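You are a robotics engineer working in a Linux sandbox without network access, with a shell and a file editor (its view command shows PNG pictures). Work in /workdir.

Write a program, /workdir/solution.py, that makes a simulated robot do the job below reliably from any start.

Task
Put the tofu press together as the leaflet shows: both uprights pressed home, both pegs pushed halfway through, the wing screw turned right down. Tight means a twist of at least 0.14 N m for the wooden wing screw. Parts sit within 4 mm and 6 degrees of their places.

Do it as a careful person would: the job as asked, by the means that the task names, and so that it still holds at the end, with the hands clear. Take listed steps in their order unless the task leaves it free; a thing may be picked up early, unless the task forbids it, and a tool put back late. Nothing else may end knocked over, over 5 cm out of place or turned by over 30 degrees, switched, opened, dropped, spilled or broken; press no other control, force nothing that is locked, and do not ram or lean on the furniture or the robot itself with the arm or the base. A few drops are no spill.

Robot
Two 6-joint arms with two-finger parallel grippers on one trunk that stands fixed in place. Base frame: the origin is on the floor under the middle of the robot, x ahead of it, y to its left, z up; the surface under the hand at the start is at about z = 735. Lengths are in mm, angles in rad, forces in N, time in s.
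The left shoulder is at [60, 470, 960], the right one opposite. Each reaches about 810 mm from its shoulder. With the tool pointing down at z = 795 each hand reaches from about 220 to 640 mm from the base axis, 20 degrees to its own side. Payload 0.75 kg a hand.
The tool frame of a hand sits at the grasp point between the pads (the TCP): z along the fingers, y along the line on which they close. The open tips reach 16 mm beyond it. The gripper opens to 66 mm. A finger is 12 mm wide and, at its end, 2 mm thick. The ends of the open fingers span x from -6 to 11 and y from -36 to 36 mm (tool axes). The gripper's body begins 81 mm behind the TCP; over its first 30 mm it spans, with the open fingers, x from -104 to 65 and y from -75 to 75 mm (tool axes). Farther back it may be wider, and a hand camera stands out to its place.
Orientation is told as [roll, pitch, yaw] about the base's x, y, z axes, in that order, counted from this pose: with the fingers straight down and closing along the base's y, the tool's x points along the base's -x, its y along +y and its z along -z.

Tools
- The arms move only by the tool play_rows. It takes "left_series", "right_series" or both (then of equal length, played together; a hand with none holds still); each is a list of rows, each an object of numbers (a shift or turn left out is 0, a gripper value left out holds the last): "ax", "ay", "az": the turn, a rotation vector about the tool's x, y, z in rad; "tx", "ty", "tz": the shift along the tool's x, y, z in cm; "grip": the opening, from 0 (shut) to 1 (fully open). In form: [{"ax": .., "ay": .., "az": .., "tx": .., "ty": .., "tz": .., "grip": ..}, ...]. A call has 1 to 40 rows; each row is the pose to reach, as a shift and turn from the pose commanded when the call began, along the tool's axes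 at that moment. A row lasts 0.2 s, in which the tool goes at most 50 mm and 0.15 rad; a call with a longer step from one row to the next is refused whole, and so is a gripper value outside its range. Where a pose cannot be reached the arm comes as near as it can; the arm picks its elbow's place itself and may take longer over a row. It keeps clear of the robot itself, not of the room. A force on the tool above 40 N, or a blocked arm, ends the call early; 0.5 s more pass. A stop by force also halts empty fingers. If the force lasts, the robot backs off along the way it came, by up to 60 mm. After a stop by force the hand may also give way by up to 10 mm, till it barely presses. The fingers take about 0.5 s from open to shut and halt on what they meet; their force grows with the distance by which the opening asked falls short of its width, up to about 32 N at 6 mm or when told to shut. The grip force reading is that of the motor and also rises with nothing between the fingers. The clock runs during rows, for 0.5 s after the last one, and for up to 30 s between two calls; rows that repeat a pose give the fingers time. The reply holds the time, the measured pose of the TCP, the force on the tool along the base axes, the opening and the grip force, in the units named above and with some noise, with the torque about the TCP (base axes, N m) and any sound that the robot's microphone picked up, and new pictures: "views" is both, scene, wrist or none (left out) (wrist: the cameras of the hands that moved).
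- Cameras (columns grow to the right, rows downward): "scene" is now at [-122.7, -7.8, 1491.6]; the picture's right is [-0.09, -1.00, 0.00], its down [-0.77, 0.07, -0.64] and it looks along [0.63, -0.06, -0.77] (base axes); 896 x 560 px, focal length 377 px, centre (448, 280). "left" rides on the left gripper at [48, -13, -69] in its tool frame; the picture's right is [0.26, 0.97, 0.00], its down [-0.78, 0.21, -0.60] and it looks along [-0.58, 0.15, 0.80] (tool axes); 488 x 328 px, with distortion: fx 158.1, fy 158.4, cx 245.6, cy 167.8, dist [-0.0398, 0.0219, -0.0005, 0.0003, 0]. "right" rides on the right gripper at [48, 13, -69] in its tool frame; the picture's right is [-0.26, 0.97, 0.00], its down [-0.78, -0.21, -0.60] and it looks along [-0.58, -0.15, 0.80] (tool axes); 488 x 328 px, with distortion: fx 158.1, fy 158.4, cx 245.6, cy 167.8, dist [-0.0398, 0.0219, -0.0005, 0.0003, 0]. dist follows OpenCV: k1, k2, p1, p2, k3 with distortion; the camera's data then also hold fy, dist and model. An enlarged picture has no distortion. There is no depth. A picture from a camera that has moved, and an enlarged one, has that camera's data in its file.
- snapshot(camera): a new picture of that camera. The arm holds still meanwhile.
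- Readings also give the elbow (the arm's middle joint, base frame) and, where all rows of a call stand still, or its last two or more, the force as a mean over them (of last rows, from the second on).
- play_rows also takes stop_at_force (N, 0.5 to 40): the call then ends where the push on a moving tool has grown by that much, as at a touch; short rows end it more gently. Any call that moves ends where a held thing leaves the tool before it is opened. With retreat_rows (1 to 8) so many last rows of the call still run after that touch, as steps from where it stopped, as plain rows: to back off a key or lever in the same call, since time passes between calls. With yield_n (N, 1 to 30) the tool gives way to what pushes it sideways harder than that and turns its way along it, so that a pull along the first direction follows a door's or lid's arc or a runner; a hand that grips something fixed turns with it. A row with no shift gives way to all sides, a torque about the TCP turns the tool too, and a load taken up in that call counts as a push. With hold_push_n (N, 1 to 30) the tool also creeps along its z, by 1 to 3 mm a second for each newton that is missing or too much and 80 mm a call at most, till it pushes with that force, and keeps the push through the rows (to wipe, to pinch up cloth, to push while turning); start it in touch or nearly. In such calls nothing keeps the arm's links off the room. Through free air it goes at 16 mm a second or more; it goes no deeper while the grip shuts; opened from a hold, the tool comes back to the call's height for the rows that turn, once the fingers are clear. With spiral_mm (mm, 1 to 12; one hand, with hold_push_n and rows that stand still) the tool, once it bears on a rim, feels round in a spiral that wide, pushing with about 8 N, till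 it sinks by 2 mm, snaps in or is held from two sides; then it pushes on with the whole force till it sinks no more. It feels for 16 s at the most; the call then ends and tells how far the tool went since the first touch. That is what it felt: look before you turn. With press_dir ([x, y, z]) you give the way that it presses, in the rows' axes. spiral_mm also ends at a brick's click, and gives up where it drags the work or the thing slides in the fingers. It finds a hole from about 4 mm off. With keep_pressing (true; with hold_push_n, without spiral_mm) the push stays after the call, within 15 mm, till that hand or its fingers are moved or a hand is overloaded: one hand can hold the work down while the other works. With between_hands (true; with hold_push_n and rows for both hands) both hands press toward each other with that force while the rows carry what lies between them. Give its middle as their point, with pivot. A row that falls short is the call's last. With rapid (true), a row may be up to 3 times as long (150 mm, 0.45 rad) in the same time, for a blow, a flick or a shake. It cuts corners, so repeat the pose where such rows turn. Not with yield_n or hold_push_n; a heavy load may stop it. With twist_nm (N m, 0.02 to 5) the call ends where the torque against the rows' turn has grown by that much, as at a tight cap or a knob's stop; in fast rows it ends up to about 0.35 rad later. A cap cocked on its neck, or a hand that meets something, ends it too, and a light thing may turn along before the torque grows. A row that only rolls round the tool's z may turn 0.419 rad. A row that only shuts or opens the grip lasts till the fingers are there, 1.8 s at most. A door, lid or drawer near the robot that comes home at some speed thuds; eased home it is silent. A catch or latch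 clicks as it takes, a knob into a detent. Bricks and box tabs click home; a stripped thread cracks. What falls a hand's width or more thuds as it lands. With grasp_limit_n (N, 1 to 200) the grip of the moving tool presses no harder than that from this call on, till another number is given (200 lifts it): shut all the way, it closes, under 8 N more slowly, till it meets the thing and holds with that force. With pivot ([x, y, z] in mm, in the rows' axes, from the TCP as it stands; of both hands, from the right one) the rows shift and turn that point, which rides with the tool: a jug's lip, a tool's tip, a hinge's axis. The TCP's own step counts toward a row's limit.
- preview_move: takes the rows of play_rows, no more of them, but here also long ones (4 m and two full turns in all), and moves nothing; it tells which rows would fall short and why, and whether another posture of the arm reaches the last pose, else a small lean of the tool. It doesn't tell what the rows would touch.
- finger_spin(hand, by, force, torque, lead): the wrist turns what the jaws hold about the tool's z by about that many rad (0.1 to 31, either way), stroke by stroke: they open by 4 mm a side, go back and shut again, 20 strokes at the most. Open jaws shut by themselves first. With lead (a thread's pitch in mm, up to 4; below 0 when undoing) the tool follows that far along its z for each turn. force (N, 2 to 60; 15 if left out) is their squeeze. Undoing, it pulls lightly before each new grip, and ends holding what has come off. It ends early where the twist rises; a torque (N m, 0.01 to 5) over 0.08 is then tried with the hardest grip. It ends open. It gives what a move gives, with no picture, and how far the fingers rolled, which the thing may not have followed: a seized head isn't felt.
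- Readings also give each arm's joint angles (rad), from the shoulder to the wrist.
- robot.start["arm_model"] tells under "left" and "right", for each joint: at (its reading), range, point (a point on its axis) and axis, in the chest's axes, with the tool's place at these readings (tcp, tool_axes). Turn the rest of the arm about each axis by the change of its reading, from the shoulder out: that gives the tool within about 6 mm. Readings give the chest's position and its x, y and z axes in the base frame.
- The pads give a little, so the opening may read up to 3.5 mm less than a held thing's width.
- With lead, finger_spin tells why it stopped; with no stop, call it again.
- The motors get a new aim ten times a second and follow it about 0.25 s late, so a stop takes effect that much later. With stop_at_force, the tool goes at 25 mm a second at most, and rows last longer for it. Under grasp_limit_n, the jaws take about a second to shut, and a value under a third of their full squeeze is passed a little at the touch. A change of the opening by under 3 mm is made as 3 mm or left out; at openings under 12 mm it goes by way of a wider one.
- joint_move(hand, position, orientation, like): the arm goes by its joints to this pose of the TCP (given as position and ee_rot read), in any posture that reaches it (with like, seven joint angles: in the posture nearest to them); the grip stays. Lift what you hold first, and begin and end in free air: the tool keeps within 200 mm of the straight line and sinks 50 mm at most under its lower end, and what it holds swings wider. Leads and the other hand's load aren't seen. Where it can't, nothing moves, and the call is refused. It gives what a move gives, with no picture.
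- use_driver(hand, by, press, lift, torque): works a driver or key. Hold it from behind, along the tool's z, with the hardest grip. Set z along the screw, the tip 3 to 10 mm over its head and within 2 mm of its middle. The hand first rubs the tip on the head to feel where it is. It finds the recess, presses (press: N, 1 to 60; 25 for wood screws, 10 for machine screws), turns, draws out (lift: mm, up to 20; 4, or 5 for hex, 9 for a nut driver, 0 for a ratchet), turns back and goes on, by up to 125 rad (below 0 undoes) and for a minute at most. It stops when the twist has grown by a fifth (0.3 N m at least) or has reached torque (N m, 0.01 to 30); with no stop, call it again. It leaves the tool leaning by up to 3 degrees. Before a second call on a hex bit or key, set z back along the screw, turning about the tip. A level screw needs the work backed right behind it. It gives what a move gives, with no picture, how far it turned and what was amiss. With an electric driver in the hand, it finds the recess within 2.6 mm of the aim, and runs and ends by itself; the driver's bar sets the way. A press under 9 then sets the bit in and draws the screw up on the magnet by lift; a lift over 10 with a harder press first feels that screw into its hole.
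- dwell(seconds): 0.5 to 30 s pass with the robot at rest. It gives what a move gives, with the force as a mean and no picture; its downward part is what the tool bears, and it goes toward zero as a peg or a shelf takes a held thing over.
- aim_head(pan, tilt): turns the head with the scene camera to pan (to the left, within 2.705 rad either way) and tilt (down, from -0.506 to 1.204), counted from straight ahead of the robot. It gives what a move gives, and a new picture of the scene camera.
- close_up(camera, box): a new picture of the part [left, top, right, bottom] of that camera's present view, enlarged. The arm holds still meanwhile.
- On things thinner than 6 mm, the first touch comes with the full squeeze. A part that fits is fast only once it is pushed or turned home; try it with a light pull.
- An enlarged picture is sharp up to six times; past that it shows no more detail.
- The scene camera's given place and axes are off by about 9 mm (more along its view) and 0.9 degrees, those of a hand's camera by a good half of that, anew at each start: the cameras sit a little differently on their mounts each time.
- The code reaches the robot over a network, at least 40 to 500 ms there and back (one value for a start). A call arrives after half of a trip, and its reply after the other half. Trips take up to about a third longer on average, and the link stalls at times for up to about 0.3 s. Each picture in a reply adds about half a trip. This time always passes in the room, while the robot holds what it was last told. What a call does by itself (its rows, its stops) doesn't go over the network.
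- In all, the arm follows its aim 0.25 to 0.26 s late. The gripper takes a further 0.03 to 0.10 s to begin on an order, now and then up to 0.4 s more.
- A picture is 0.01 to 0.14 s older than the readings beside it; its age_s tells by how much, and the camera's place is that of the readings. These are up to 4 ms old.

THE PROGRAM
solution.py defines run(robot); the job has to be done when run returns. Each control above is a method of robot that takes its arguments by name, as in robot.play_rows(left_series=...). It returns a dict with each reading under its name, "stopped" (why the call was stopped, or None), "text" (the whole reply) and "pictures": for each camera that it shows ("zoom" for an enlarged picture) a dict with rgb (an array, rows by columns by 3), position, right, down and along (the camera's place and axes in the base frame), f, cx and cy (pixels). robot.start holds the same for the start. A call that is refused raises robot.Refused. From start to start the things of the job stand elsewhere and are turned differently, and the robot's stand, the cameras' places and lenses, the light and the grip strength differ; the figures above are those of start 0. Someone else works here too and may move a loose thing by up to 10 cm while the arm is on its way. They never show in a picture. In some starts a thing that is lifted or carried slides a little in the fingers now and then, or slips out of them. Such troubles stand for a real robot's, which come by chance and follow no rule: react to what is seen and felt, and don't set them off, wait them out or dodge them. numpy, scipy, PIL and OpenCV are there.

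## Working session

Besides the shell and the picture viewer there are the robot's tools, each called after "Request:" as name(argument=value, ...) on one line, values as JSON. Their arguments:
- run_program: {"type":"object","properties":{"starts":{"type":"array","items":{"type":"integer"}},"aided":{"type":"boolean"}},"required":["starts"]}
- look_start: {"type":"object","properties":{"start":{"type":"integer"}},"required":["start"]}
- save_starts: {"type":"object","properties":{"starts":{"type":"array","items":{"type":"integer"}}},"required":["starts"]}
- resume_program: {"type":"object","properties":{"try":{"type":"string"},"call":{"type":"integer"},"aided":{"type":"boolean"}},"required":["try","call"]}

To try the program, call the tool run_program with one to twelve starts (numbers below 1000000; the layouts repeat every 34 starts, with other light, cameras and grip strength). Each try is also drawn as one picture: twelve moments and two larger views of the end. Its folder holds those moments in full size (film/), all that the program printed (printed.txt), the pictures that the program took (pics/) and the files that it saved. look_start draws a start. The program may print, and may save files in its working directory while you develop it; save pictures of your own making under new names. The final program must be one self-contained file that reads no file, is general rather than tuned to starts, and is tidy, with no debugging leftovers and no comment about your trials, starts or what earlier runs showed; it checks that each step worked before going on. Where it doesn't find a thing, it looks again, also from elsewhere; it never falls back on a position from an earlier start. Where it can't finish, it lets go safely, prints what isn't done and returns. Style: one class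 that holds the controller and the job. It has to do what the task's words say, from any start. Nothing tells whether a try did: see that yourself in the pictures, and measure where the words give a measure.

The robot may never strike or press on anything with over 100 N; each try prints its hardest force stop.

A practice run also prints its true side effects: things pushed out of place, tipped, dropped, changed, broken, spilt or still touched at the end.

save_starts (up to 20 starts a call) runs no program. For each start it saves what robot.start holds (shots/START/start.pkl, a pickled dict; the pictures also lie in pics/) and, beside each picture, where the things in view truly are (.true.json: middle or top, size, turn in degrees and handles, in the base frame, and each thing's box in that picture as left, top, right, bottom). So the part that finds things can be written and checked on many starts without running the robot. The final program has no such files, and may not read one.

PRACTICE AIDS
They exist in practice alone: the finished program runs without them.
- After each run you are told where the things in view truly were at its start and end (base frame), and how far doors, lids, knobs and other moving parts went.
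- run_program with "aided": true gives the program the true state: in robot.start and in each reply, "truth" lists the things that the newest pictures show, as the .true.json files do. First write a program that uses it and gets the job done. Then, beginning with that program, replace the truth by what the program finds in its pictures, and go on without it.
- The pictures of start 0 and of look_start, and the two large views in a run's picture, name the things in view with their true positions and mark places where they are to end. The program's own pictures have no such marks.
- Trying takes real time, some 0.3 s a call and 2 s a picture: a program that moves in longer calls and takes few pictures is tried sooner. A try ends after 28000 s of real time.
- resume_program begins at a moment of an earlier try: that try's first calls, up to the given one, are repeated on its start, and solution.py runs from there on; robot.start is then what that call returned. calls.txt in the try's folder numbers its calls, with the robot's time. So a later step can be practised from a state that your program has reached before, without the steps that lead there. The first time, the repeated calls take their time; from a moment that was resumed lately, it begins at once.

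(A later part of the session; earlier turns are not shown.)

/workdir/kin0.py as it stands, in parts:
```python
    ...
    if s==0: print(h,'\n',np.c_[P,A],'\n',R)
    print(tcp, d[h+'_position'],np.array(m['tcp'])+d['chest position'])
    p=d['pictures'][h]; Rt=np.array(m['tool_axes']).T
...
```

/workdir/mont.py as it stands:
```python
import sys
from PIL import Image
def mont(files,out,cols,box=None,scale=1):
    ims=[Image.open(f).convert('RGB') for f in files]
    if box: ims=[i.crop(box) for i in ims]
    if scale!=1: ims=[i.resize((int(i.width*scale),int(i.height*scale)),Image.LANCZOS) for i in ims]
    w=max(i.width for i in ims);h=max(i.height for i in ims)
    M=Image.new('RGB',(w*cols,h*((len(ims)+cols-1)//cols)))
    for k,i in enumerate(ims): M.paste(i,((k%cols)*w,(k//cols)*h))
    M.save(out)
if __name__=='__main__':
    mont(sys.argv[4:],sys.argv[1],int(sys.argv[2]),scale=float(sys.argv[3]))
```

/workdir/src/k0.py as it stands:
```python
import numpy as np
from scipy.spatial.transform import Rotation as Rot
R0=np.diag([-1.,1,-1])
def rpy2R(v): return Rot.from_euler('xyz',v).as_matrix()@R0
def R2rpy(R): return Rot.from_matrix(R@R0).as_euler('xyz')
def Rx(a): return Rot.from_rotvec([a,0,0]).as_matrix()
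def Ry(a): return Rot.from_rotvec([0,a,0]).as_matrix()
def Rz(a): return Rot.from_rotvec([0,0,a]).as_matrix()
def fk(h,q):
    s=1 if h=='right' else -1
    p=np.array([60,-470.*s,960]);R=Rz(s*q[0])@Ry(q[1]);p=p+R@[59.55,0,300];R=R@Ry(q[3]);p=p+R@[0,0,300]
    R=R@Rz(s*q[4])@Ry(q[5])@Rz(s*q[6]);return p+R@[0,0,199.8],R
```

```bash
cd /workdir; grep -E '^(/|jm|dw|t[xyz]|ax)' runs/005_start0/printed.txt | sed 's/ fk .*//' | cut -c1-110; python3 mont.py m.png 3 1 $(ls runs/005_start0/pics/*.png | tail -5|head -4); ls runs/005_start0/pics/
```

```text
/workdir/runs/005_start0 2
jm 3.4 [ 497.9 -157.   871.9] [-0.8   1.32 -0.4 ] F [-12.8, -10.5, -1.1] T [-0.14, 0.23, -0.02]
dw 5.3 [ 495.8 -152.9  872.1] [-0.69  1.09  0.11] F [-12.1, -9.5, 1.2] T [-0.17, 0.19, 0.01]
dw 9.2 [ 496.4 -152.4  872.3] [-0.69  1.09  0.11] F [-8.1, -5.1, 0.7] T [-0.14, 0.18, -0.02]
tx0.1 10.2 [ 496.6 -152.2  872.2] [-0.57  1.03  0.11] F [-3.8, -2.1, 0.6] T [-0.17, 0.22, 0.0]
tx0.1 11.3 [ 496.6 -152.3  871.1] [-0.52  0.92  0.11] F [7.6, 5.5, 2.8] T [-0.18, 0.19, -0.01]
tx0.1 12.4 [ 496.5 -152.2  870. ] [-0.57  0.92  0.11] F [3.0, 1.9, 0.7] T [-0.03, 0.06, 0.02]
tx0.1 13.4 [ 495.4 -151.9  869.3] [-0.69  1.15  0.17] F [9.6, 6.0, 2.1] T [-0.18, 0.18, 0.03]
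tx0.1 14.5 [ 493.8 -153.2  865.9] [-0.92  1.26  0.17] F [12.4, 8.2, 0.7] T [-0.18, 0.22, 0.06]
tx0.1 15.6 [ 492.1 -153.4  863.3] [-1.03  1.49  0.23] F [14.2, 10.1, 0.4] T [-0.17, 0.21, 0.0]
tx-0.1 16.7 [ 492.  -153.4  863.5] [-1.03  1.49  0.23] F [1.9, 1.1, -3.4] T [0.09, -0.14, -0.01]
tx-0.1 17.7 [ 492.1 -153.4  863.7] [-1.03  1.49  0.23] F [-5.8, -4.3, -3.4] T [0.13, -0.21, 0.02]
tx-0.1 18.8 [ 492.7 -152.7  865.1] [-0.92  1.43  0.23] F [-9.3, -6.3, -2.7] T [0.16, -0.23, 0.02]
tx-0.1 19.9 [ 493.7 -152.1  867.2] [-0.8   1.2   0.17] F [-12.5, -7.5, -2.6] T [0.18, -0.23, -0.03]
tx-0.1 20.9 [ 494.1 -152.   868. ] [-0.69  1.2   0.17] F [-11.4, -7.4, -2.5] T [0.12, -0.19, 0.0]
tx-0.1 22.0 [ 495.8 -150.7  871.9] [-0.52  0.92  0.17] F [-15.5, -10.0, -0.3] T [0.12, -0.2, -0.04]
tx-0.1 23.1 [ 496.8 -151.9  871.6] [-0.52  0.92  0.17] F [-14.9, -10.4, -0.1] T [0.13, -0.2, -0.01]
tx-0.1 24.2 [ 497.9 -151.7  871.5] [-0.52  0.92  0.17] F [-15.0, -10.3, -0.6] T [0.12, -0.2, 0.0]
tx-0.1 25.2 [ 498.6 -151.1  872.2] [-0.52  0.92  0.17] F [-15.2, -11.5, -1.1] T [0.12, -0.22, 0.02]
tx-0.1 26.3 [ 499.6 -151.   871.4] [-0.52  0.92  0.17] F [-15.4, -9.9, -0.7] T [0.13, -0.17, -0.02]
tx-0.1 27.4 [ 500.4 -150.6  871.5] [-0.52  0.92  0.17] F [-15.5, -10.9, -0.7] T [0.12, -0.2, -0.06]
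tx-0.1 28.4 [ 501.7 -151.3  872.1] [-0.52  0.92  0.17] F [-15.1, -11.0, -1.4] T [0.14, -0.25, -0.03]
tx0.1 29.5 [ 502.1 -151.   871.6] [-0.52  0.92  0.17] F [2.8, 1.9, 2.0] T [-0.18, 0.2, -0.01]
tx0.1 30.6 [ 501.9 -150.9  871.2] [-0.52  0.92  0.17] F [7.3, 4.5, 3.8] T [-0.2, 0.21, -0.02]
tx0.1 31.7 [ 501.1 -151.6  868.9] [-0.57  0.97  0.17] F [8.5, 6.7, 1.5] T [-0.18, 0.19, -0.01]
tx0.1 32.7 [ 500.4 -151.9  867.7] [-0.69  1.2   0.23] F [10.4, 7.7, 1.8] T [-0.18, 0.21, 0.04]
tx0.1 33.8 [ 500.1 -152.   866.9] [-0.8   1.2   0.17] F [11.0, 7.3, 1.7] T [-0.21, 0.2, 0.03]
tx0.1 34.9 [ 498.9 -152.7  864.7] [-0.92  1.38  0.17] F [12.8, 10.0, 0.9] T [-0.12, 0.21, 0.03]
ty0.1 36.0 [ 497.3 -152.2  863.4] [-1.03  1.6   0.23] F [5.8, 3.6, -1.8] T [-0.08, 0.08, 0.02]
ty0.1 37.0 [ 497.1 -151.9  863.5] [-1.03  1.6   0.23] F [-2.9, -2.1, -2.5] T [0.06, -0.07, 0.0]
ty0.1 38.1 [ 496.9 -151.6  863.6] [-0.97  1.49  0.23] F [-3.0, -2.0, -2.1] T [0.11, -0.1, 0.08]
ty0.1 39.2 [ 496.4 -150.4  864.7] [-0.97  1.49  0.23] F [-10.0, -6.4, -2.6] T [0.15, -0.18, -0.01]
ty0.1 40.2 [ 497.8 -148.6  867.9] [-0.8   1.2   0.23] F [-11.9, -8.9, -1.7] T [0.12, -0.21, -0.02]
ty0.1 41.3 [ 497.3 -148.   868. ] [-0.69  1.2   0.17] F [-9.8, -6.9, -0.6] T [0.12, -0.2, -0.01]
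ty-0.1 42.4 [ 497.3 -148.   868.1] [-0.69  1.2   0.17] F [-11.2, -8.8, -1.9] T [0.19, -0.21, -0.03]
ty-0.1 43.4 [ 497.4 -147.9  868.2] [-0.69  1.2   0.17] F [-4.4, -2.2, -0.4] T [0.03, -0.05, 0.01]
ty-0.1 44.5 [ 497.4 -147.8  868.3] [-0.69  1.2   0.17] F [3.1, 2.7, -0.4] T [-0.08, 0.09, -0.01]
ty-0.1 45.6 [ 497.5 -147.8  868.2] [-0.69  1.2   0.17] F [9.4, 8.3, 1.5] T [-0.19, 0.2, -0.02]
ty-0.1 46.7 [ 496.9 -149.   866.6] [-0.8   1.32  0.23] F [11.3, 8.9, 1.2] T [-0.13, 0.22, -0.03]
ty-0.1 47.7 [ 496.2 -150.6  864.3] [-0.97  1.49  0.23] F [14.5, 9.7, 0.4] T [-0.15, 0.21, 0.0]
ty-0.1 48.8 [ 496.  -151.5  863.4] [-1.03  1.6   0.23] F [13.3, 10.7, -1.0] T [-0.15, 0.22, -0.03]
ty-0.1 49.9 [ 496.  -152.4  861.7] [-1.09  1.72  0.23] F [15.0, 11.7, -1.2] T [-0.15, 0.24, -0.02]
ty-0.1 51.0 [ 496.4 -154.   861.1] [-1.09  1.78  0.17] F [14.7, 10.0, -1.9] T [-0.07, 0.15, 0.01]
ty-0.1 52.0 [ 495.8 -154.9  860. ] [-1.2   1.89  0.17] F [17.0, 12.4, -1.9] T [-0.15, 0.21, 0.0]
ty-0.1 53.1 [ 495.7 -156.4  858.7] [-1.32  2.01  0.23] F [18.1, 12.9, -2.8] T [-0.14, 0.2, -0.02]
ty-0.1 54.2 [ 495.9 -157.7  859.2] [-1.32  2.01  0.23] F [17.5, 13.8, -1.4] T [-0.12, 0.18, 0.0]
ty0.1 55.2 [ 495.9 -157.8  859.4] [-1.32  2.01  0.23] F [7.7, 6.0, -3.4] T [-0.03, 0.03, -0.02]
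ty0.1 56.3 [ 496.  -157.7  859.7] [-1.2   1.89  0.23] F [10.2, 6.6, -1.9] T [-0.14, 0.17, -0.02]
ty0.1 57.4 [ 495.9 -157.6  859.8] [-1.2   1.89  0.23] F [2.4, 1.7, -4.1] T [0.0, -0.06, 0.02]
ty0.1 58.5 [ 495.8 -156.7  860.7] [-1.2   1.83  0.23] F [-5.3, -2.8, -4.2] T [0.15, -0.2, 0.0]
ty0.1 59.5 [ 496.  -155.8  861.6] [-1.09  1.83  0.23] F [-5.4, -3.8, -3.4] T [0.16, -0.25, 0.06]
ty0.1 60.6 [ 496.2 -155.1  863.2] [-1.03  1.6   0.23] F [-8.5, -5.8, -3.5] T [0.14, -0.21, 0.02]
tz0.1 61.7 [ 496.6 -154.6  864.2] [-0.97  1.49  0.17] F [-8.2, -6.4, -3.3] T [0.11, -0.17, 0.01]
tz0.1 62.8 [ 497.  -153.7  864.7] [-0.92  1.43  0.23] F [-2.9, -3.1, -0.8] T [-0.05, 0.05, -0.01]
tz0.1 63.9 [ 497.3 -153.4  864.8] [-0.8   1.32  0.23] F [0.7, 0.6, 0.9] T [-0.14, 0.22, 0.04]
tz0.1 65.0 [ 497.5 -153.3  864.8] [-0.8   1.32  0.23] F [-2.4, -1.5, 0.2] T [-0.17, 0.22, 0.0]
tz0.1 66.0 [ 497.8 -153.1  864.9] [-0.69  1.2   0.17] F [-2.9, -2.4, 0.2] T [-0.15, 0.22, 0.02]
tz0.1 67.1 [ 498.8 -152.4  864.7] [-0.46  0.92  0.17] F [5.8, 4.3, 1.5] T [-0.14, 0.2, 0.04]
tz-0.1 68.2 [ 498.7 -152.5  864.6] [-0.46  0.92  0.17] F [-5.5, -3.4, -0.5] T [0.1, -0.18, 0.01]
tz-0.1 69.3 [ 498.5 -152.6  864.7] [-0.57  0.97  0.17] F [-5.8, -4.5, -1.7] T [0.12, -0.21, 0.03]
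tz-0.1 70.3 [ 498.3 -152.7  864.8] [-0.63  1.09  0.17] F [-4.5, -3.4, -1.6] T [0.15, -0.19, 0.03]
tz-0.1 71.4 [ 497.7 -152.9  864.9] [-0.69  1.09  0.17] F [-3.0, -1.8, -1.8] T [0.13, -0.23, 0.02]
tz-0.1 72.5 [ 497.5 -153.   865. ] [-0.69  1.2   0.17] F [-0.8, -1.1, -1.7] T [0.14, -0.2, 0.0]
tz-0.1 73.5 [ 496.7 -153.6  865. ] [-0.92  1.43  0.23] F [-6.5, -5.7, -2.6] T [0.13, -0.19, 0.03]
tz-0.1 74.6 [ 496.4 -153.8  865.3] [-0.92  1.49  0.17] F [-4.3, -3.5, -2.5] T [0.18, -0.17, 0.0]
tz-0.1 75.7 [ 496.7 -153.6  865.6] [-0.92  1.49  0.17] F [-4.0, -2.1, -3.4] T [0.14, -0.23, -0.01]
tz-0.1 76.8 [ 496.1 -154.1  866.3] [-0.97  1.6   0.17] F [-7.2, -5.9, -3.5] T [0.15, -0.25, -0.02]
tz-0.1 77.8 [ 496.3 -154.   866.6] [-0.97  1.6   0.17] F [-4.4, -3.7, -3.8] T [0.13, -0.23, -0.01]
tz-0.1 78.9 [ 496.8 -153.4  868.4] [-0.97  1.6   0.17] F [-7.0, -5.5, -3.5] T [0.15, -0.21, 0.01]
tz-0.1 80.0 [ 496.6 -153.5  868.8] [-0.97  1.6   0.17] F [-6.6, -4.6, -3.3] T [0.13, -0.18, 0.02]
tz0.1 81.0 [ 496.6 -153.5  869.4] [-0.97  1.6   0.17] F [-4.1, -2.6, -2.0] T [0.05, -0.04, -0.01]
tz0.1 82.1 [ 496.7 -153.4  869.6] [-0.97  1.49  0.23] F [5.1, 3.8, 0.1] T [-0.15, 0.23, 0.0]
tz0.1 83.2 [ 497.2 -153.   869.6] [-0.92  1.38  0.17] F [2.4, 2.4, 0.2] T [-0.18, 0.22, 0.01]
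tz0.1 84.3 [ 497.7 -152.6  869.5] [-0.8   1.32  0.17] F [7.1, 5.3, 1.0] T [-0.21, 0.23, 0.01]
tz0.1 85.3 [ 497.7 -152.6  869.5] [-0.8   1.2   0.17] F [7.3, 5.1, 0.3] T [-0.1, 0.24, 0.0]
tz0.1 86.4 [ 498.1 -152.1  869.2] [-0.69  1.09  0.23] F [7.5, 5.9, 2.1] T [-0.17, 0.21, 0.0]
ax0.01 87.5 [ 497.8 -153.2  869.3] [-0.92  1.2   0.17] F [-3.1, -3.2, -0.5] T [0.21, -0.18, -0.01]
ax0.01 88.6 [ 497.2 -152.8  872.1] [-1.49  1.15  0.23] F [-14.3, -11.1, -0.2] T [0.22, -0.12, 0.01]
ax0.01 89.6 [ 497.7 -153.1  872. ] [-2.18  1.09  0.17] F [-14.3, -11.5, -1.7] T [0.21, -0.19, -0.03]
ax0.01 90.7 [ 496.9 -153.5  871.7] [-2.81  1.09 -0.34] F [-15.9, -11.7, -0.4] T [0.21, -0.16, 0.03]
ax-0.01 91.8 [ 497.3 -153.2  871.8] [-2.69  0.97  0.  ] F [-6.5, -3.9, 1.7] T [-0.18, 0.18, 0.02]
ax-0.01 92.8 [ 498.2 -151.1  869.8] [-2.12  0.69  0.  ] F [8.2, 5.7, 2.2] T [-0.22, 0.18, -0.01]
ax-0.01 93.9 [ 498.  -150.3  869.4] [-1.49  1.03  0.  ] F [8.7, 5.5, 1.6] T [-0.23, 0.16, 0.0]
ax-0.01 95.0 [ 496.4 -150.8  863.9] [-1.32  1.43  0.06] F [12.6, 10.4, -0.6] T [-0.2, 0.14, -0.02]
ax-0.01 96.1 [ 497.2 -151.1  863.7] [-0.63  1.66  0.11] F [13.9, 9.1, 0.3] T [-0.23, 0.17, 0.04]
ax-0.01 97.1 [ 495.6 -151.4  858.2] [-0.29  1.89  0.11] F [17.9, 13.3, -0.8] T [-0.21, 0.16, 0.05]
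ax-0.01 98.2 [ 495.9 -150.9  858.5] [0.   1.78 0.11] F [18.6, 12.0, -3.0] T [-0.25, 0.16, 0.02]
ax-0.01 99.5 [ 495.7 -151.1  858.2] [0.52 1.89 0.17] F [18.6, 14.0, -3.1] T [-0.18, 0.18, -0.03]
ax0.01 100.5 [ 494.7 -151.9  860.1] [0.29 2.23 0.23] F [-2.6, -1.5, -4.3] T [0.18, -0.12, -0.01]
ax0.01 101.6 [ 495.5 -153.3  861. ] [-0.11  2.01 -0.23] F [-4.0, -2.0, -3.6] T [0.2, -0.09, 0.0]
ax0.01 102.7 [ 496.1 -154.2  861.4] [-0.52  1.72 -0.29] F [-5.5, -3.8, -4.1] T [0.23, -0.17, -0.01]
ax0.01 103.8 [ 496.7 -154.2  866.6] [-1.03  1.6  -0.29] F [-9.3, -7.3, -3.0] T [0.21, -0.16, 0.02]
jm 104.8 [ 496.5 -153.2  867. ] [-0.97  1.49 -0.23] F [-10.8, -7.1, -2.3] T [0.19, -0.14, 0.02]
jm 105.9 [ 496.8 -153.   867.8] [-0.97  1.49 -0.23] F [-11.1, -7.6, -3.7] T [0.24, -0.16, -0.01]
jm 107.0 [ 501.  -151.3  871.8] [-0.69  1.09 -0.17] F [-15.5, -10.5, -1.7] T [0.21, -0.12, -0.02]
000_left.json
000_left.png
000_right.json
000_right.png
000_scene.json
000_scene.png
115_right.json
115_right.png
116_zoom.json
116_zoom.png
117_zoom.json
117_zoom.png
119_zoom.json
119_zoom.png
120_zoom.json
120_zoom.png
```

View /workdir/m.png

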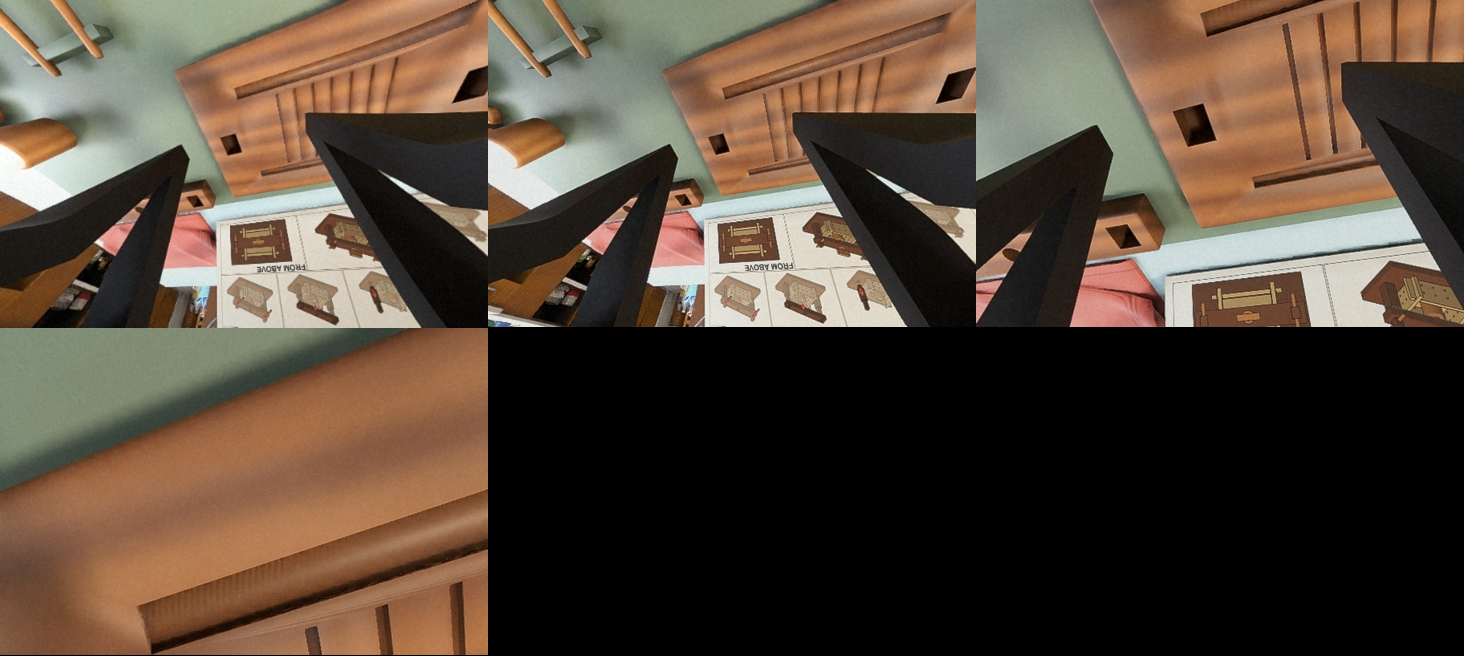

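```bash
cd /workdir; cat >> src/k0.py <<'E'
LO=np.array([-3.054,-1.815,0.035,-3.054,-1.8326,-3.054]);HI=np.array([3.054,1.2217,3.1067,3.054,2.199,3.054])
def wrap(a): return (a+np.pi)%(2*np.pi)-np.pi
def fk6(h,q): return fk(h,[q[0],q[1],0,*q[2:]])
def ik(h,p,R,near=None):
    s=1 if h=='right' else -1
    w=np.asarray(p)-199.8*R[:,2]-[60,-470.*s,960]
    a=np.arctan2(w[1],w[0]);r=np.hypot(w[0],w[1]);d=np.linalg.norm(w);L1=np.hypot(59.55,300);b=np.arctan2(59.55,300)
    c=np.clip((d*d-L1*L1-300**2)/(2*L1*300),-1,1);e=np.arccos(c)
    q2=np.arctan2(r,w[2])-np.arctan2(300*np.sin(e),L1+300*c)-b;q3=e+b
    M=(Rz(a)@Ry(q2+q3)).T@R
    q5=np.arccos(np.clip(M[2,2],-1,1));q4=np.arctan2(M[1,2],M[0,2]);q6=np.arctan2(M[2,1],-M[2,0])
    A=np.array([s*a,q2,q3,s*q4,q5,s*q6]);B=np.array([s*a,q2,q3,wrap(s*q4+np.pi),-q5,wrap(s*q6+np.pi)])
    if near is None: return A
    return A if np.abs(A-near).sum()<np.abs(B-near).sum() else B
def jac(h,q):
    p,R=fk6(h,q);J=np.zeros((6,6))
    for i in range(6):
        d=np.array(q,float);d[i]+=1e-5;p2,R2=fk6(h,d);J[:3,i]=(p2-p)/1e-5;J[3:,i]=Rot.from_matrix(R2@R.T).as_rotvec()/1e-5
    return J
def row(p0,R0_,p,R):
    t=R0_.T@(p-p0)/10;a=Rot.from_matrix(R0_.T@R).as_rotvec()
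    return dict(tx=float(t[0]),ty=float(t[1]),tz=float(t[2]),ax=float(a[0]),ay=float(a[1]),az=float(a[2]))
E
cat > solution.py <<'E'
import numpy as np,sys,os,pickle,time
sys.path.insert(0,'/workdir/src')
from k0 import *
def run(robot):
    log=[]
    r=robot.joint_move(hand='left',position=[300,560,1050],orientation=[0,0,0])
    h='right'
    for pos,ori in (([500,-150,880],[0,0,0]),([560,-30,860],[0.5,-0.5,0]),([350,-350,850],[0,0,0])):
        r=robot.joint_move(hand=h,position=pos,orientation=ori)
        p=np.array(pos,float);R=rpy2R(ori);q0=ik(h,p,R,np.delete(r[h+'_joint angles'],2))
        log.append((-1,q0,r))
        for k in range(3):
            r=robot.play_rows(right_series=[{}]*2);log.append((-1,q0,r))
        for j in range(6):
            st=[0.002,0.005,0.004,0.005,0.005,0.005][j]
            for k in [1,2,3,4,5,6,7,6,5,4,3,2,1,0,-1,-2,-3,-4,-5,-6,-3,0]:
                q=q0.copy();q[j]+=k*st;p2,R2=fk6(h,q)
                r=robot.play_rows(right_series=[row(p,R,p2,R2)]);p,R=p2,R2;log.append((j,q,r))
    pickle.dump(log,open('log.pkl','wb'))
E
cat > an1.py <<'E'
import pickle,sys,numpy as np
sys.path.insert(0,'src')
from k0 import *
import matplotlib;matplotlib.use('Agg');import matplotlib.pyplot as plt
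log=pickle.load(open(sys.argv[1]+'/log.pkl','rb'));h='right'
E=[];T=[];Q=[];C=[]
for j,qc,r in log:
    q=ik(h,r[h+'_position'],rpy2R(r[h+'_ee_rot']),qc);J=jac(h,q)
    q=(q+np.delete(r[h+'_joint angles'],2))/2
    tau=J[:3].T@r[h+'_wrist_force']/1000+J[3:].T@r[h+'_wrist_torque']
    E.append(qc-q);T.append(tau);Q.append(q);C.append(qc)
E,T,Q,C=map(np.array,(E,T,Q,C))
f,a=plt.subplots(6,2,figsize=(18,13),gridspec_kw=dict(width_ratios=[4,1]))
n=len(E)//3
for j in range(6):
    ref=np.repeat(C[::n,j],n)
    a[j,0].plot((C[:,j]-ref)*1e3);a[j,0].plot((Q[:,j]-ref)*1e3,'.-');a[j,0].grid()
    for k in range(3): a[j,1].plot(E[k*n:k*n+n,j]*1e3,T[k*n:k*n+n,j],'.')
    a[j,1].grid()
plt.tight_layout();plt.savefig('m.png',dpi=85)
E
python3 -c "import matplotlib; print(matplotlib.__version__)"
```

```text
Traceback (most recent call last):
  File "<string>", line 1, in <module>
    import matplotlib; print(matplotlib.__version__)
    ^^^^^^^^^^^^^^^^^
ModuleNotFoundError: No module named 'matplotlib'
```

Request:
run_program(starts=[0])

```text
start 0: the program ran to its end; ended at 448 s after 409 calls; force stops 0; side effects: none; picture: runs/006_start0/film.png
truly, at the start (base frame, mm): long mould side middle [625.0, 220.0, 780.0], turned -90.0 degrees; short mould side middle [510.0, 220.0, 777.0], turned -90.0 degrees; locking peg middle [385.0, -280.0, 761.0], turned -90.0 degrees; long mould side middle [570.0, 220.0, 780.0], turned -90.0 degrees; short mould side middle [455.0, 220.0, 777.0], turned -90.0 degrees; locking peg middle [385.0, -335.0, 761.0], turned -90.0 degrees; pressing plate middle [362.0, -115.0, 766.0], turned -117.0 degrees; pressure block middle [472.0, -423.0, 775.0], turned 100.0 degrees; press beam middle [618.0, -385.0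, 759.0], turned -90.0 degrees; press upright middle [398.0, 259.0, 818.0], turned -83.0 degrees; press upright middle [297.0, 164.0, 753.0], turned -180.0 degrees; wooden wing screw middle [442.0, -488.0, 762.0], turned -122.0 degrees; tofu press board middle [490.0, -80.0, 753.0], turned -90.0 degrees; tofu press base middle [540.0, -80.0, 759.0], turned -90.0 degrees; four-dot tile middle [400.0, 610.0, 740.0], turned -1.0 degrees; one-bamboo tile middle [370.0, 610.0, 740.0], turned 0.0 degrees
truly, at the end (base frame, mm): long mould side middle [625.0, 220.0, 780.0], turned -90.0 degrees; short mould side middle [510.0, 220.0, 777.0], turned -90.0 degrees; locking peg middle [385.0, -280.0, 761.0], turned -90.0 degrees; long mould side middle [570.0, 220.0, 780.0], turned -90.0 degrees; short mould side middle [455.0, 220.0, 777.0], turned -90.0 degrees; locking peg middle [385.0, -335.0, 761.0], turned -90.0 degrees; pressing plate middle [362.0, -115.0, 766.0], turned -117.0 degrees; pressure block middle [472.0, -423.0, 775.0], turned 100.0 degrees; press beam middle [618.0, -385.0, 759.0], turned -90.0 degrees; press upright middle [398.0, 259.0, 818.0], turned -83.0 degrees; press upright middle [297.0, 164.0, 753.0], turned -180.0 degrees; wooden wing screw middle [442.0, -488.0, 762.0], turned -122.0 degrees; six-dot tile middle [308.0, 610.0, 740.0], turned -1.0 degrees; seven-dot tile middle [278.0, 610.0, 740.0], turned 0.0 degrees; five-dot tile middle [339.0, 610.0, 740.0], turned 0.0 degrees; nine-dot tile middle [248.0, 610.0, 740.0], turned 0.0 degrees
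```

```bash
cd /workdir; which gcc g++ cc; python3 -m pip list 2>/dev/null | head -30; cat > plot.py <<'E'
import numpy as np,cv2
COL=[(200,60,0),(0,120,255),(0,160,0),(0,0,200),(160,0,160),(100,100,0),(0,0,0)]
def panel(series,w=900,h=180,dots=False,title=''):
    im=np.full((h,w,3),255,np.uint8)
    S=[(np.arange(len(s)),np.array(s)) if not isinstance(s,tuple) else (np.array(s[0]),np.array(s[1])) for s in series]
    X=np.concatenate([s[0] for s in S]);Y=np.concatenate([s[1] for s in S])
    x0,x1,y0,y1=X.min(),X.max()+1e-9,Y.min(),Y.max()+1e-9
    fx=lambda x:45+(x-x0)/(x1-x0)*(w-55);fy=lambda y:h-15-(y-y0)/(y1-y0)*(h-25)
    def ticks(a,b):
        st=10**np.floor(np.log10((b-a)/3));st*= 5 if (b-a)/st>15 else 2 if (b-a)/st>7 else 1
        return np.arange(np.ceil(a/st),np.floor(b/st)+1)*st
    for y in ticks(y0,y1): cv2.line(im,(45,int(fy(y))),(w,int(fy(y))),(220,220,220));cv2.putText(im,f'{y:g}',(0,int(fy(y))+4),0,.35,(0,0,0))
    for x in ticks(x0,x1): cv2.line(im,(int(fx(x)),0),(int(fx(x)),h-15),(220,220,220));cv2.putText(im,f'{x:g}',(int(fx(x))-8,h-3),0,.35,(0,0,0))
    for k,(x,y) in enumerate(S):
        P=np.c_[fx(x),fy(y)].astype(np.int32)
        if not dots: cv2.polylines(im,[P],False,COL[k%7],1,cv2.LINE_AA)
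        else:
            for p in P: cv2.circle(im,tuple(map(int,p)),2,COL[k%7],-1)
    cv2.putText(im,title,(50,12),0,.45,(0,0,0))
    return im
E
python3 - <<'E'
s=open('an1.py').read()
s=s.replace("import matplotlib;matplotlib.use('Agg');import matplotlib.pyplot as plt","from plot import *")
s=s[:s.index('f,a=plt')]+'''
n=len(E)//3;rows=[]
for j in range(6):
    ref=np.repeat(C[::n,j],n)
    rows.append(np.hstack([panel([(C[:,j]-ref)*1e3,(Q[:,j]-ref)*1e3],1200),panel([(E[k*n:k*n+n,j]*1e3,T[k*n:k*n+n,j]) for k in range(3)],400,dots=True)]))
cv2.imwrite('m.png',np.vstack(rows))
'''
open('an1.py','w').write(s)
E
python3 an1.py runs/006_start0
```

```text
which: no gcc in (/usr/local/sbin:/usr/local/bin:/usr/sbin:/usr/bin:/sbin:/bin)
which: no g++ in (/usr/local/sbin:/usr/local/bin:/usr/sbin:/usr/bin:/sbin:/bin)
which: no cc in (/usr/local/sbin:/usr/local/bin:/usr/sbin:/usr/bin:/sbin:/bin)
```

View /workdir/m.png

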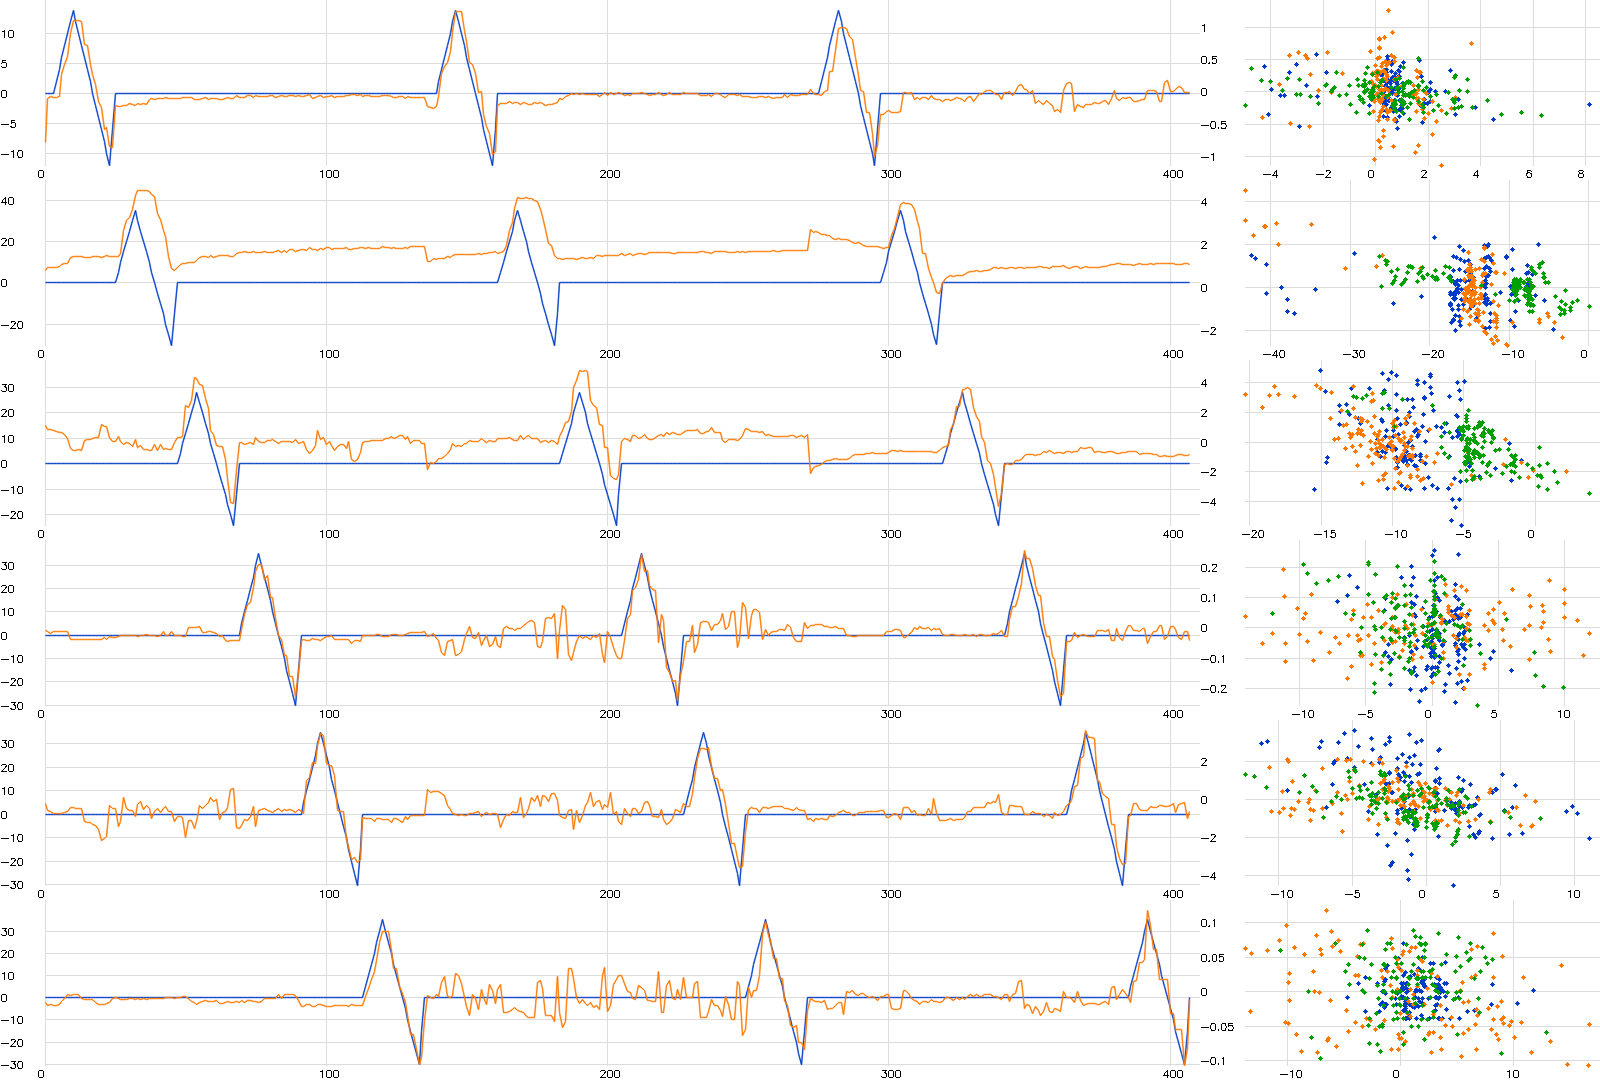

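```bash
cd /workdir; cat > an2.py <<'E'
import pickle,sys,numpy as np
sys.path.insert(0,'src')
from k0 import *
from plot import *
np.set_printoptions(precision=2,suppress=True,linewidth=170)
log=pickle.load(open(sys.argv[1]+'/log.pkl','rb'));h='right'
D=[]
for j,qc,r in log:
    p,R=fk6(h,qc)
    D.append(np.r_[r[h+'_position']-p,Rot.from_matrix(rpy2R(r[h+'_ee_rot'])@R.T).as_rotvec()*1e3,r[h+'_wrist_force']])
D=np.array(D)
cv2.imwrite('m.png',np.vstack([panel(list(D[:,:3].T),1600,400),panel(list(D[:,3:6].T),1600,300),panel(list(D[:,6:].T),1600,200)]))
for k in range(3): print(log[k*136][1]); print(D[k*136:k*136+6])
E
python3 an2.py runs/006_start0
```

```text
[0.63 0.76 1.   0.   1.38 0.63]
[[ -2.    -6.6   -8.   -13.92  23.05  -6.84 -13.8  -10.2   -0.5 ]
 [ -3.5   -2.7   -7.9  -12.02  18.99   2.11  -8.    -6.5    1.8 ]
 [ -3.3   -2.6   -7.9  -13.02  16.99   2.11  -7.9   -5.3    2.5 ]
 [ -3.2   -2.5   -7.9  -11.02  16.99   2.09  -6.7   -4.3    1.6 ]
 [ -2.56  -3.28  -8.   -11.03  16.98   0.09 -12.2   -8.9    1.3 ]
 [ -1.92  -3.96  -8.   -11.05  16.97  -1.91  -3.8   -3.8    0.1 ]]
[0.69 0.82 1.12 0.2  0.53 0.42]
[[ -1.    -2.3   -7.6  -11.49  14.97  -1.15   2.3    0.6    4.  ]
 [ -1.    -2.5   -8.2  -11.49  14.97  -1.15   3.6    2.2    3.7 ]
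 [ -1.1   -2.6   -8.6  -11.5   16.97  -1.14   3.4    0.7    3.3 ]
 [ -1.4   -2.8   -9.   -13.27  16.97  -2.08   2.2    1.6    2.2 ]
 [ -1.12  -3.3   -9.2  -15.07  15.92  -1.03  -3.2   -3.3    2.8 ]
 [ -1.54  -2.7   -9.7  -15.09  15.9   -3.03   2.6    2.     2.2 ]]
[0.39 0.11 2.2  0.   0.83 0.39]
[[-1.1   0.4  -7.1  -4.98 19.   -1.95 10.    3.3  -4.9 ]
 [-1.7  -0.3  -7.5  -4.98 19.   -1.95  8.    3.9  -4.9 ]
 [-1.9  -0.4  -7.5  -4.98 21.   -1.95  9.    4.5  -5.  ]
 [-2.1  -0.5  -7.5  -4.98 21.   -1.95  7.3   3.9  -5.3 ]
 [-1.96 -1.18 -7.4  -5.   21.   -3.95  8.7   3.7  -4.4 ]
 [-2.02 -1.46 -7.4  -5.02 20.99 -5.95  7.3   2.5  -4.1 ]]
```

View /workdir/m.png

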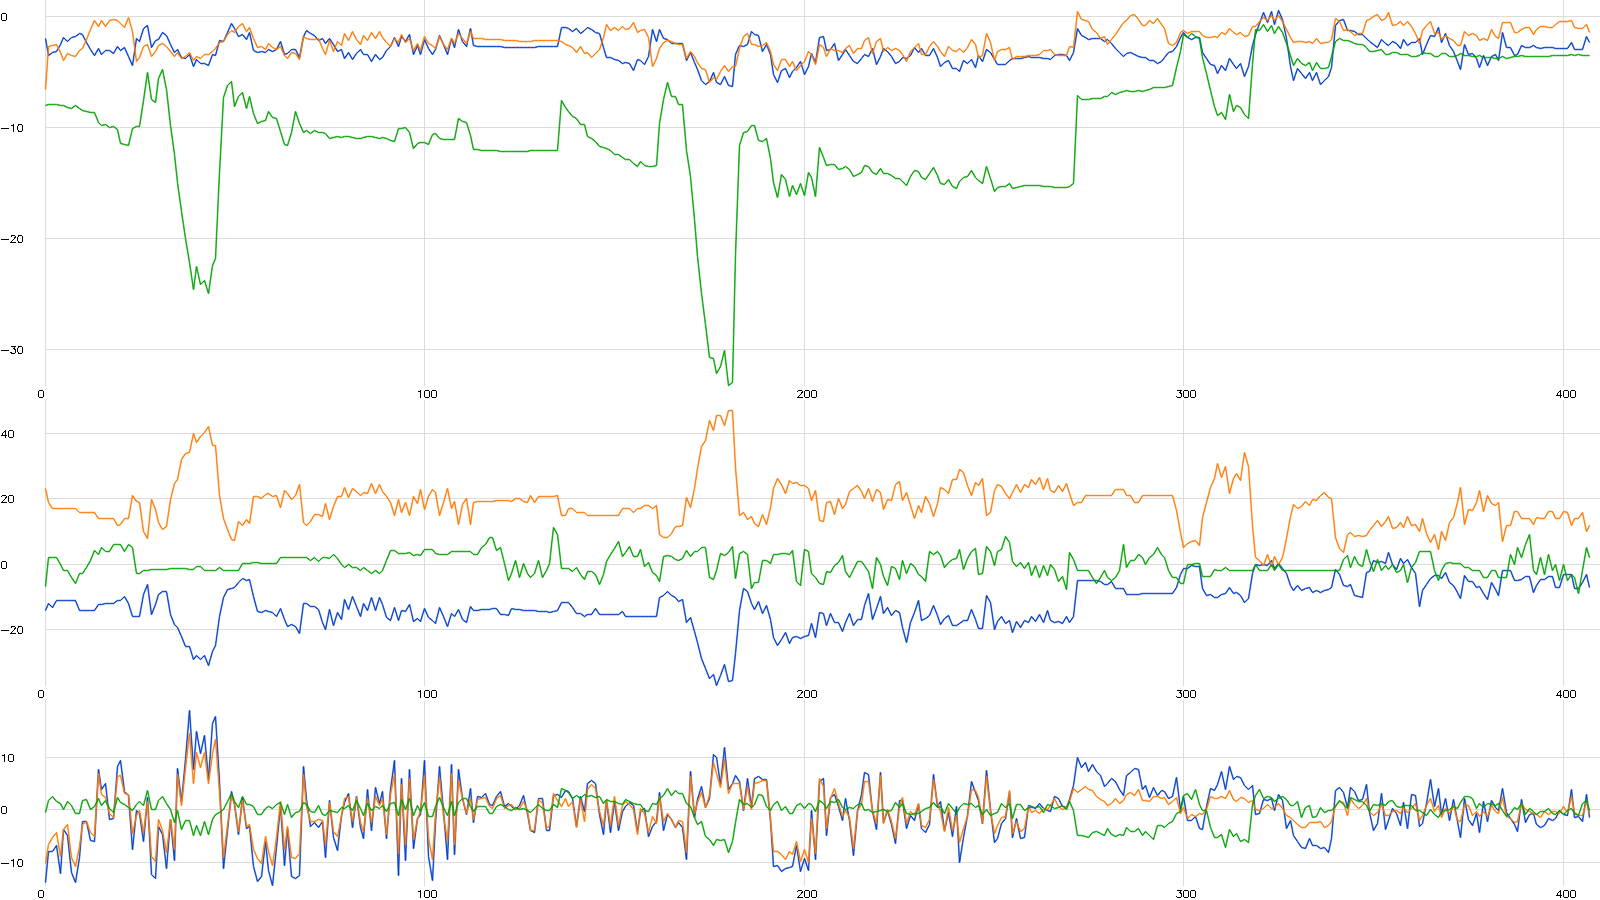

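```bash
cd /workdir; cat > solution.py <<'E'
import numpy as np,sys,os,pickle,time
sys.path.insert(0,'/workdir/src')
from k0 import *
def run(robot):
    log=[]
    T=robot.start['truth']
    b=[t for t in T if t['name']=='tofu press board'][0]['centre']; B=np.array([b[0]+50,b[1],0])
    robot.joint_move(hand='right',position=[300,-600,1050],orientation=[0,0,0])
    robot.joint_move(hand='left',position=[300,600,1050],orientation=[0,0,0])
    r=robot.aim_head(pan=0,tilt=0.85);c=r['pictures']['scene'];log.append(('scene',r))
    def zoom(p,z):
        d=np.array(p)-c['position'];u=c['cx']+c['f']*(d@c['right'])/(d@c['along']);v=c['cy']+c['f']*(d@c['down'])/(d@c['along'])
        w=448/z*c['f']/400;hh=w*560/896
        r=robot.close_up(camera='scene',box=[float(u-w),float(v-hh),float(u+w),float(v+hh)]);log.append(('zoom',r))
    zoom(B+[-50,0,750],2.0)
    for p in ([0,0,770],[0,300,780],[-160,330,760],[78,-305,760],[-130,-300,760],[-100,-430,760],[-170,0,750]): zoom(B+p,5.5)
    pickle.dump((B,T,log),open('log.pkl','wb'))
E
```

```text
(no output)
```

Request:
run_program(starts=[3,15,18], aided=true)

```text
start 3: the program ran to its end; ended at 8 s after 11 calls; force stops 0; side effects: none; picture: runs/007_start3/film.png
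truly, at the start (base frame, mm): long mould side middle [625.0, 220.0, 780.0], turned -90.0 degrees; short mould side middle [510.0, 220.0, 777.0], turned -90.0 degrees; locking peg middle [385.0, -280.0, 761.0], turned -90.0 degrees; long mould side middle [570.0, 220.0, 780.0], turned -90.0 degrees; short mould side middle [455.0, 220.0, 777.0], turned -90.0 degrees; locking peg middle [385.0, -335.0, 761.0], turned -90.0 degrees; pressing plate middle [505.0, -325.0, 766.0], turned -90.0 degrees; pressure block middle [468.0, -587.0, 757.0], turned -178.0 degrees; press beam middle [618.0, -385.0, 759.0], turned -90.0 degrees; press upright middle [294.0, 339.0, 751.0], turned 180.0 degrees; press upright middle [340.0, 231.0, 760.0], turned 118.0 degrees; wooden wing screw middle [344.0, -427.0, 762.0], turned 78.0 degrees; tofu press board middle [490.0, -80.0, 753.0], turned -90.0 degrees; tofu press base middle [540.0, -80.0, 759.0], turned -90.0 degrees
truly, at the end (base frame, mm): long mould side middle [625.0, 220.0, 780.0], turned -90.0 degrees; short mould side middle [510.0, 220.0, 777.0], turned -90.0 degrees; locking peg middle [385.0, -280.0, 761.0], turned -90.0 degrees; long mould side middle [570.0, 220.0, 780.0], turned -90.0 degrees; short mould side middle [455.0, 220.0, 777.0], turned -90.0 degrees; locking peg middle [385.0, -335.0, 761.0], turned -90.0 degrees; pressing plate middle [505.0, -325.0, 766.0], turned -90.0 degrees; pressure block middle [468.0, -587.0, 757.0], turned -178.0 degrees; press beam middle [618.0, -385.0, 759.0], turned -90.0 degrees; press upright middle [294.0, 339.0, 751.0], turned 180.0 degrees; press upright middle [340.0, 231.0, 760.0], turned 118.0 degrees; wooden wing screw middle [344.0, -427.0, 762.0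], turned 78.0 degrees; six-dot tile middle [308.0, 610.0, 740.0], turned -1.0 degrees; seven-dot tile middle [278.0, 610.0, 740.0], turned 0.0 degrees; five-dot tile middle [339.0, 610.0, 740.0], turned 0.0 degrees; nine-dot tile middle [248.0, 610.0, 740.0], turned 0.0 degrees

start 15: the program ran to its end; ended at 7 s after 11 calls; force stops 0; side effects: none; picture: runs/007_start15/film.png
truly, at the start (base frame, mm): long mould side middle [525.0, 270.0, 780.0], turned -90.0 degrees; short mould side middle [410.0, 270.0, 777.0], turned -90.0 degrees; locking peg middle [285.0, -230.0, 761.0], turned -90.0 degrees; long mould side middle [470.0, 270.0, 780.0], turned -90.0 degrees; short mould side middle [355.0, 270.0, 777.0], turned -90.0 degrees; locking peg middle [285.0, -285.0, 761.0], turned -90.0 degrees; pressing plate middle [405.0, -275.0, 766.0], turned -90.0 degrees; pressure block middle [248.0, -425.0, 775.0], turned -95.0 degrees; press beam middle [518.0, -335.0, 759.0], turned -90.0 degrees; press upright middle [420.0, 373.0, 760.0], turned 101.0 degrees; press upright middle [299.0, 272.0, 818.0], turned -5.0 degrees; wooden wing screw middle [278.0, -346.0, 762.0], turned 21.0 degrees; tofu press base middle [440.0, -30.0, 759.0], turned -90.0 degrees; tofu press board middle [390.0, -30.0, 753.0], turned -90.0 degrees; tofu press leaflet middle [688.0, -23.0, 868.0], turned -93.0 degrees; tea cloth middle [663.0, 405.0, 754.0], its own corners [[698.0, 460.0, 736.0], [685.0, 341.0, 736.0], [649.0, 419.0, 776.0], [651.0, 517.0, 736.0]], 24% lying open
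truly, at the end (base frame, mm): long mould side middle [525.0, 270.0, 780.0], turned -90.0 degrees; short mould side middle [410.0, 270.0, 777.0], turned -90.0 degrees; locking peg middle [285.0, -230.0, 761.0], turned -90.0 degrees; long mould side middle [470.0, 270.0, 780.0], turned -90.0 degrees; short mould side middle [355.0, 270.0, 777.0], turned -90.0 degrees; locking peg middle [285.0, -285.0, 761.0], turned -90.0 degrees; pressing plate middle [405.0, -275.0, 766.0], turned -90.0 degrees; pressure block middle [248.0, -425.0, 775.0], turned -95.0 degrees; press beam middle [518.0, -335.0, 759.0], turned -90.0 degrees; press upright middle [420.0, 373.0, 760.0], turned 101.0 degrees; press upright middle [299.0, 272.0, 818.0], turned -5.0 degrees; wooden wing screw middle [278.0, -346.0, 762.0], turned 21.0 degrees; four-dot tile middle [300.0, 660.0, 740.0], turned -1.0 degrees; one-bamboo tile middle [270.0, 660.0, 740.0], turned 0.0 degrees; four-bamboo tile middle [331.0, 660.0, 740.0], turned -1.0 degrees; five-dot tile middle [239.0, 660.0, 740.0], turned 0.0 degrees

start 18: the program ran to its end; ended at 8 s after 11 calls; force stops 0; side effects: none; picture: runs/007_start18/film.png
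truly, at the start (base frame, mm): long mould side middle [575.0, 270.0, 780.0], turned -90.0 degrees; short mould side middle [460.0, 270.0, 777.0], turned -90.0 degrees; locking peg middle [335.0, -230.0, 761.0], turned -90.0 degrees; long mould side middle [520.0, 270.0, 780.0], turned -90.0 degrees; short mould side middle [405.0, 270.0, 777.0], turned -90.0 degrees; locking peg middle [335.0, -285.0, 761.0], turned -90.0 degrees; pressing plate middle [455.0, -275.0, 766.0], turned -90.0 degrees; pressure block middle [393.0, -377.0, 775.0], turned 17.0 degrees; press beam middle [568.0, -335.0, 759.0], turned -90.0 degrees; press upright middle [359.0, 400.0, 760.0], turned 174.0 degrees; press upright middle [274.0, 309.0, 760.0], turned 170.0 degrees; wooden wing screw middle [485.0, -479.0, 762.0], turned -24.0 degrees; tofu press board middle [440.0, -30.0, 753.0], turned -90.0 degrees; tofu press base middle [490.0, -30.0, 759.0], turned -90.0 degrees; tofu press leaflet middle [749.0, -16.0, 868.0], turned -92.0 degrees
truly, at the end (base frame, mm): long mould side middle [575.0, 270.0, 780.0], turned -90.0 degrees; short mould side middle [460.0, 270.0, 777.0], turned -90.0 degrees; locking peg middle [335.0, -230.0, 761.0], turned -90.0 degrees; long mould side middle [520.0, 270.0, 780.0], turned -90.0 degrees; short mould side middle [405.0, 270.0, 777.0], turned -90.0 degrees; locking peg middle [335.0, -285.0, 761.0], turned -90.0 degrees; pressing plate middle [455.0, -275.0, 766.0], turned -90.0 degrees; pressure block middle [393.0, -377.0, 775.0], turned 17.0 degrees; press beam middle [568.0, -335.0, 759.0], turned -90.0 degrees; press upright middle [359.0, 400.0, 760.0], turned 174.0 degrees; press upright middle [274.0, 309.0, 760.0], turned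 170.0 degrees; wooden wing screw middle [485.0, -479.0, 762.0], turned -24.0 degrees; five-dot tile middle [289.0, 660.0, 740.0], turned 0.0 degrees; one-bamboo tile middle [319.0, 660.0, 740.0], turned 0.0 degrees; six-dot tile middle [258.0, 660.0, 740.0], turned -1.0 degrees; four-dot tile middle [350.0, 660.0, 740.0], turned -1.0 degrees
```

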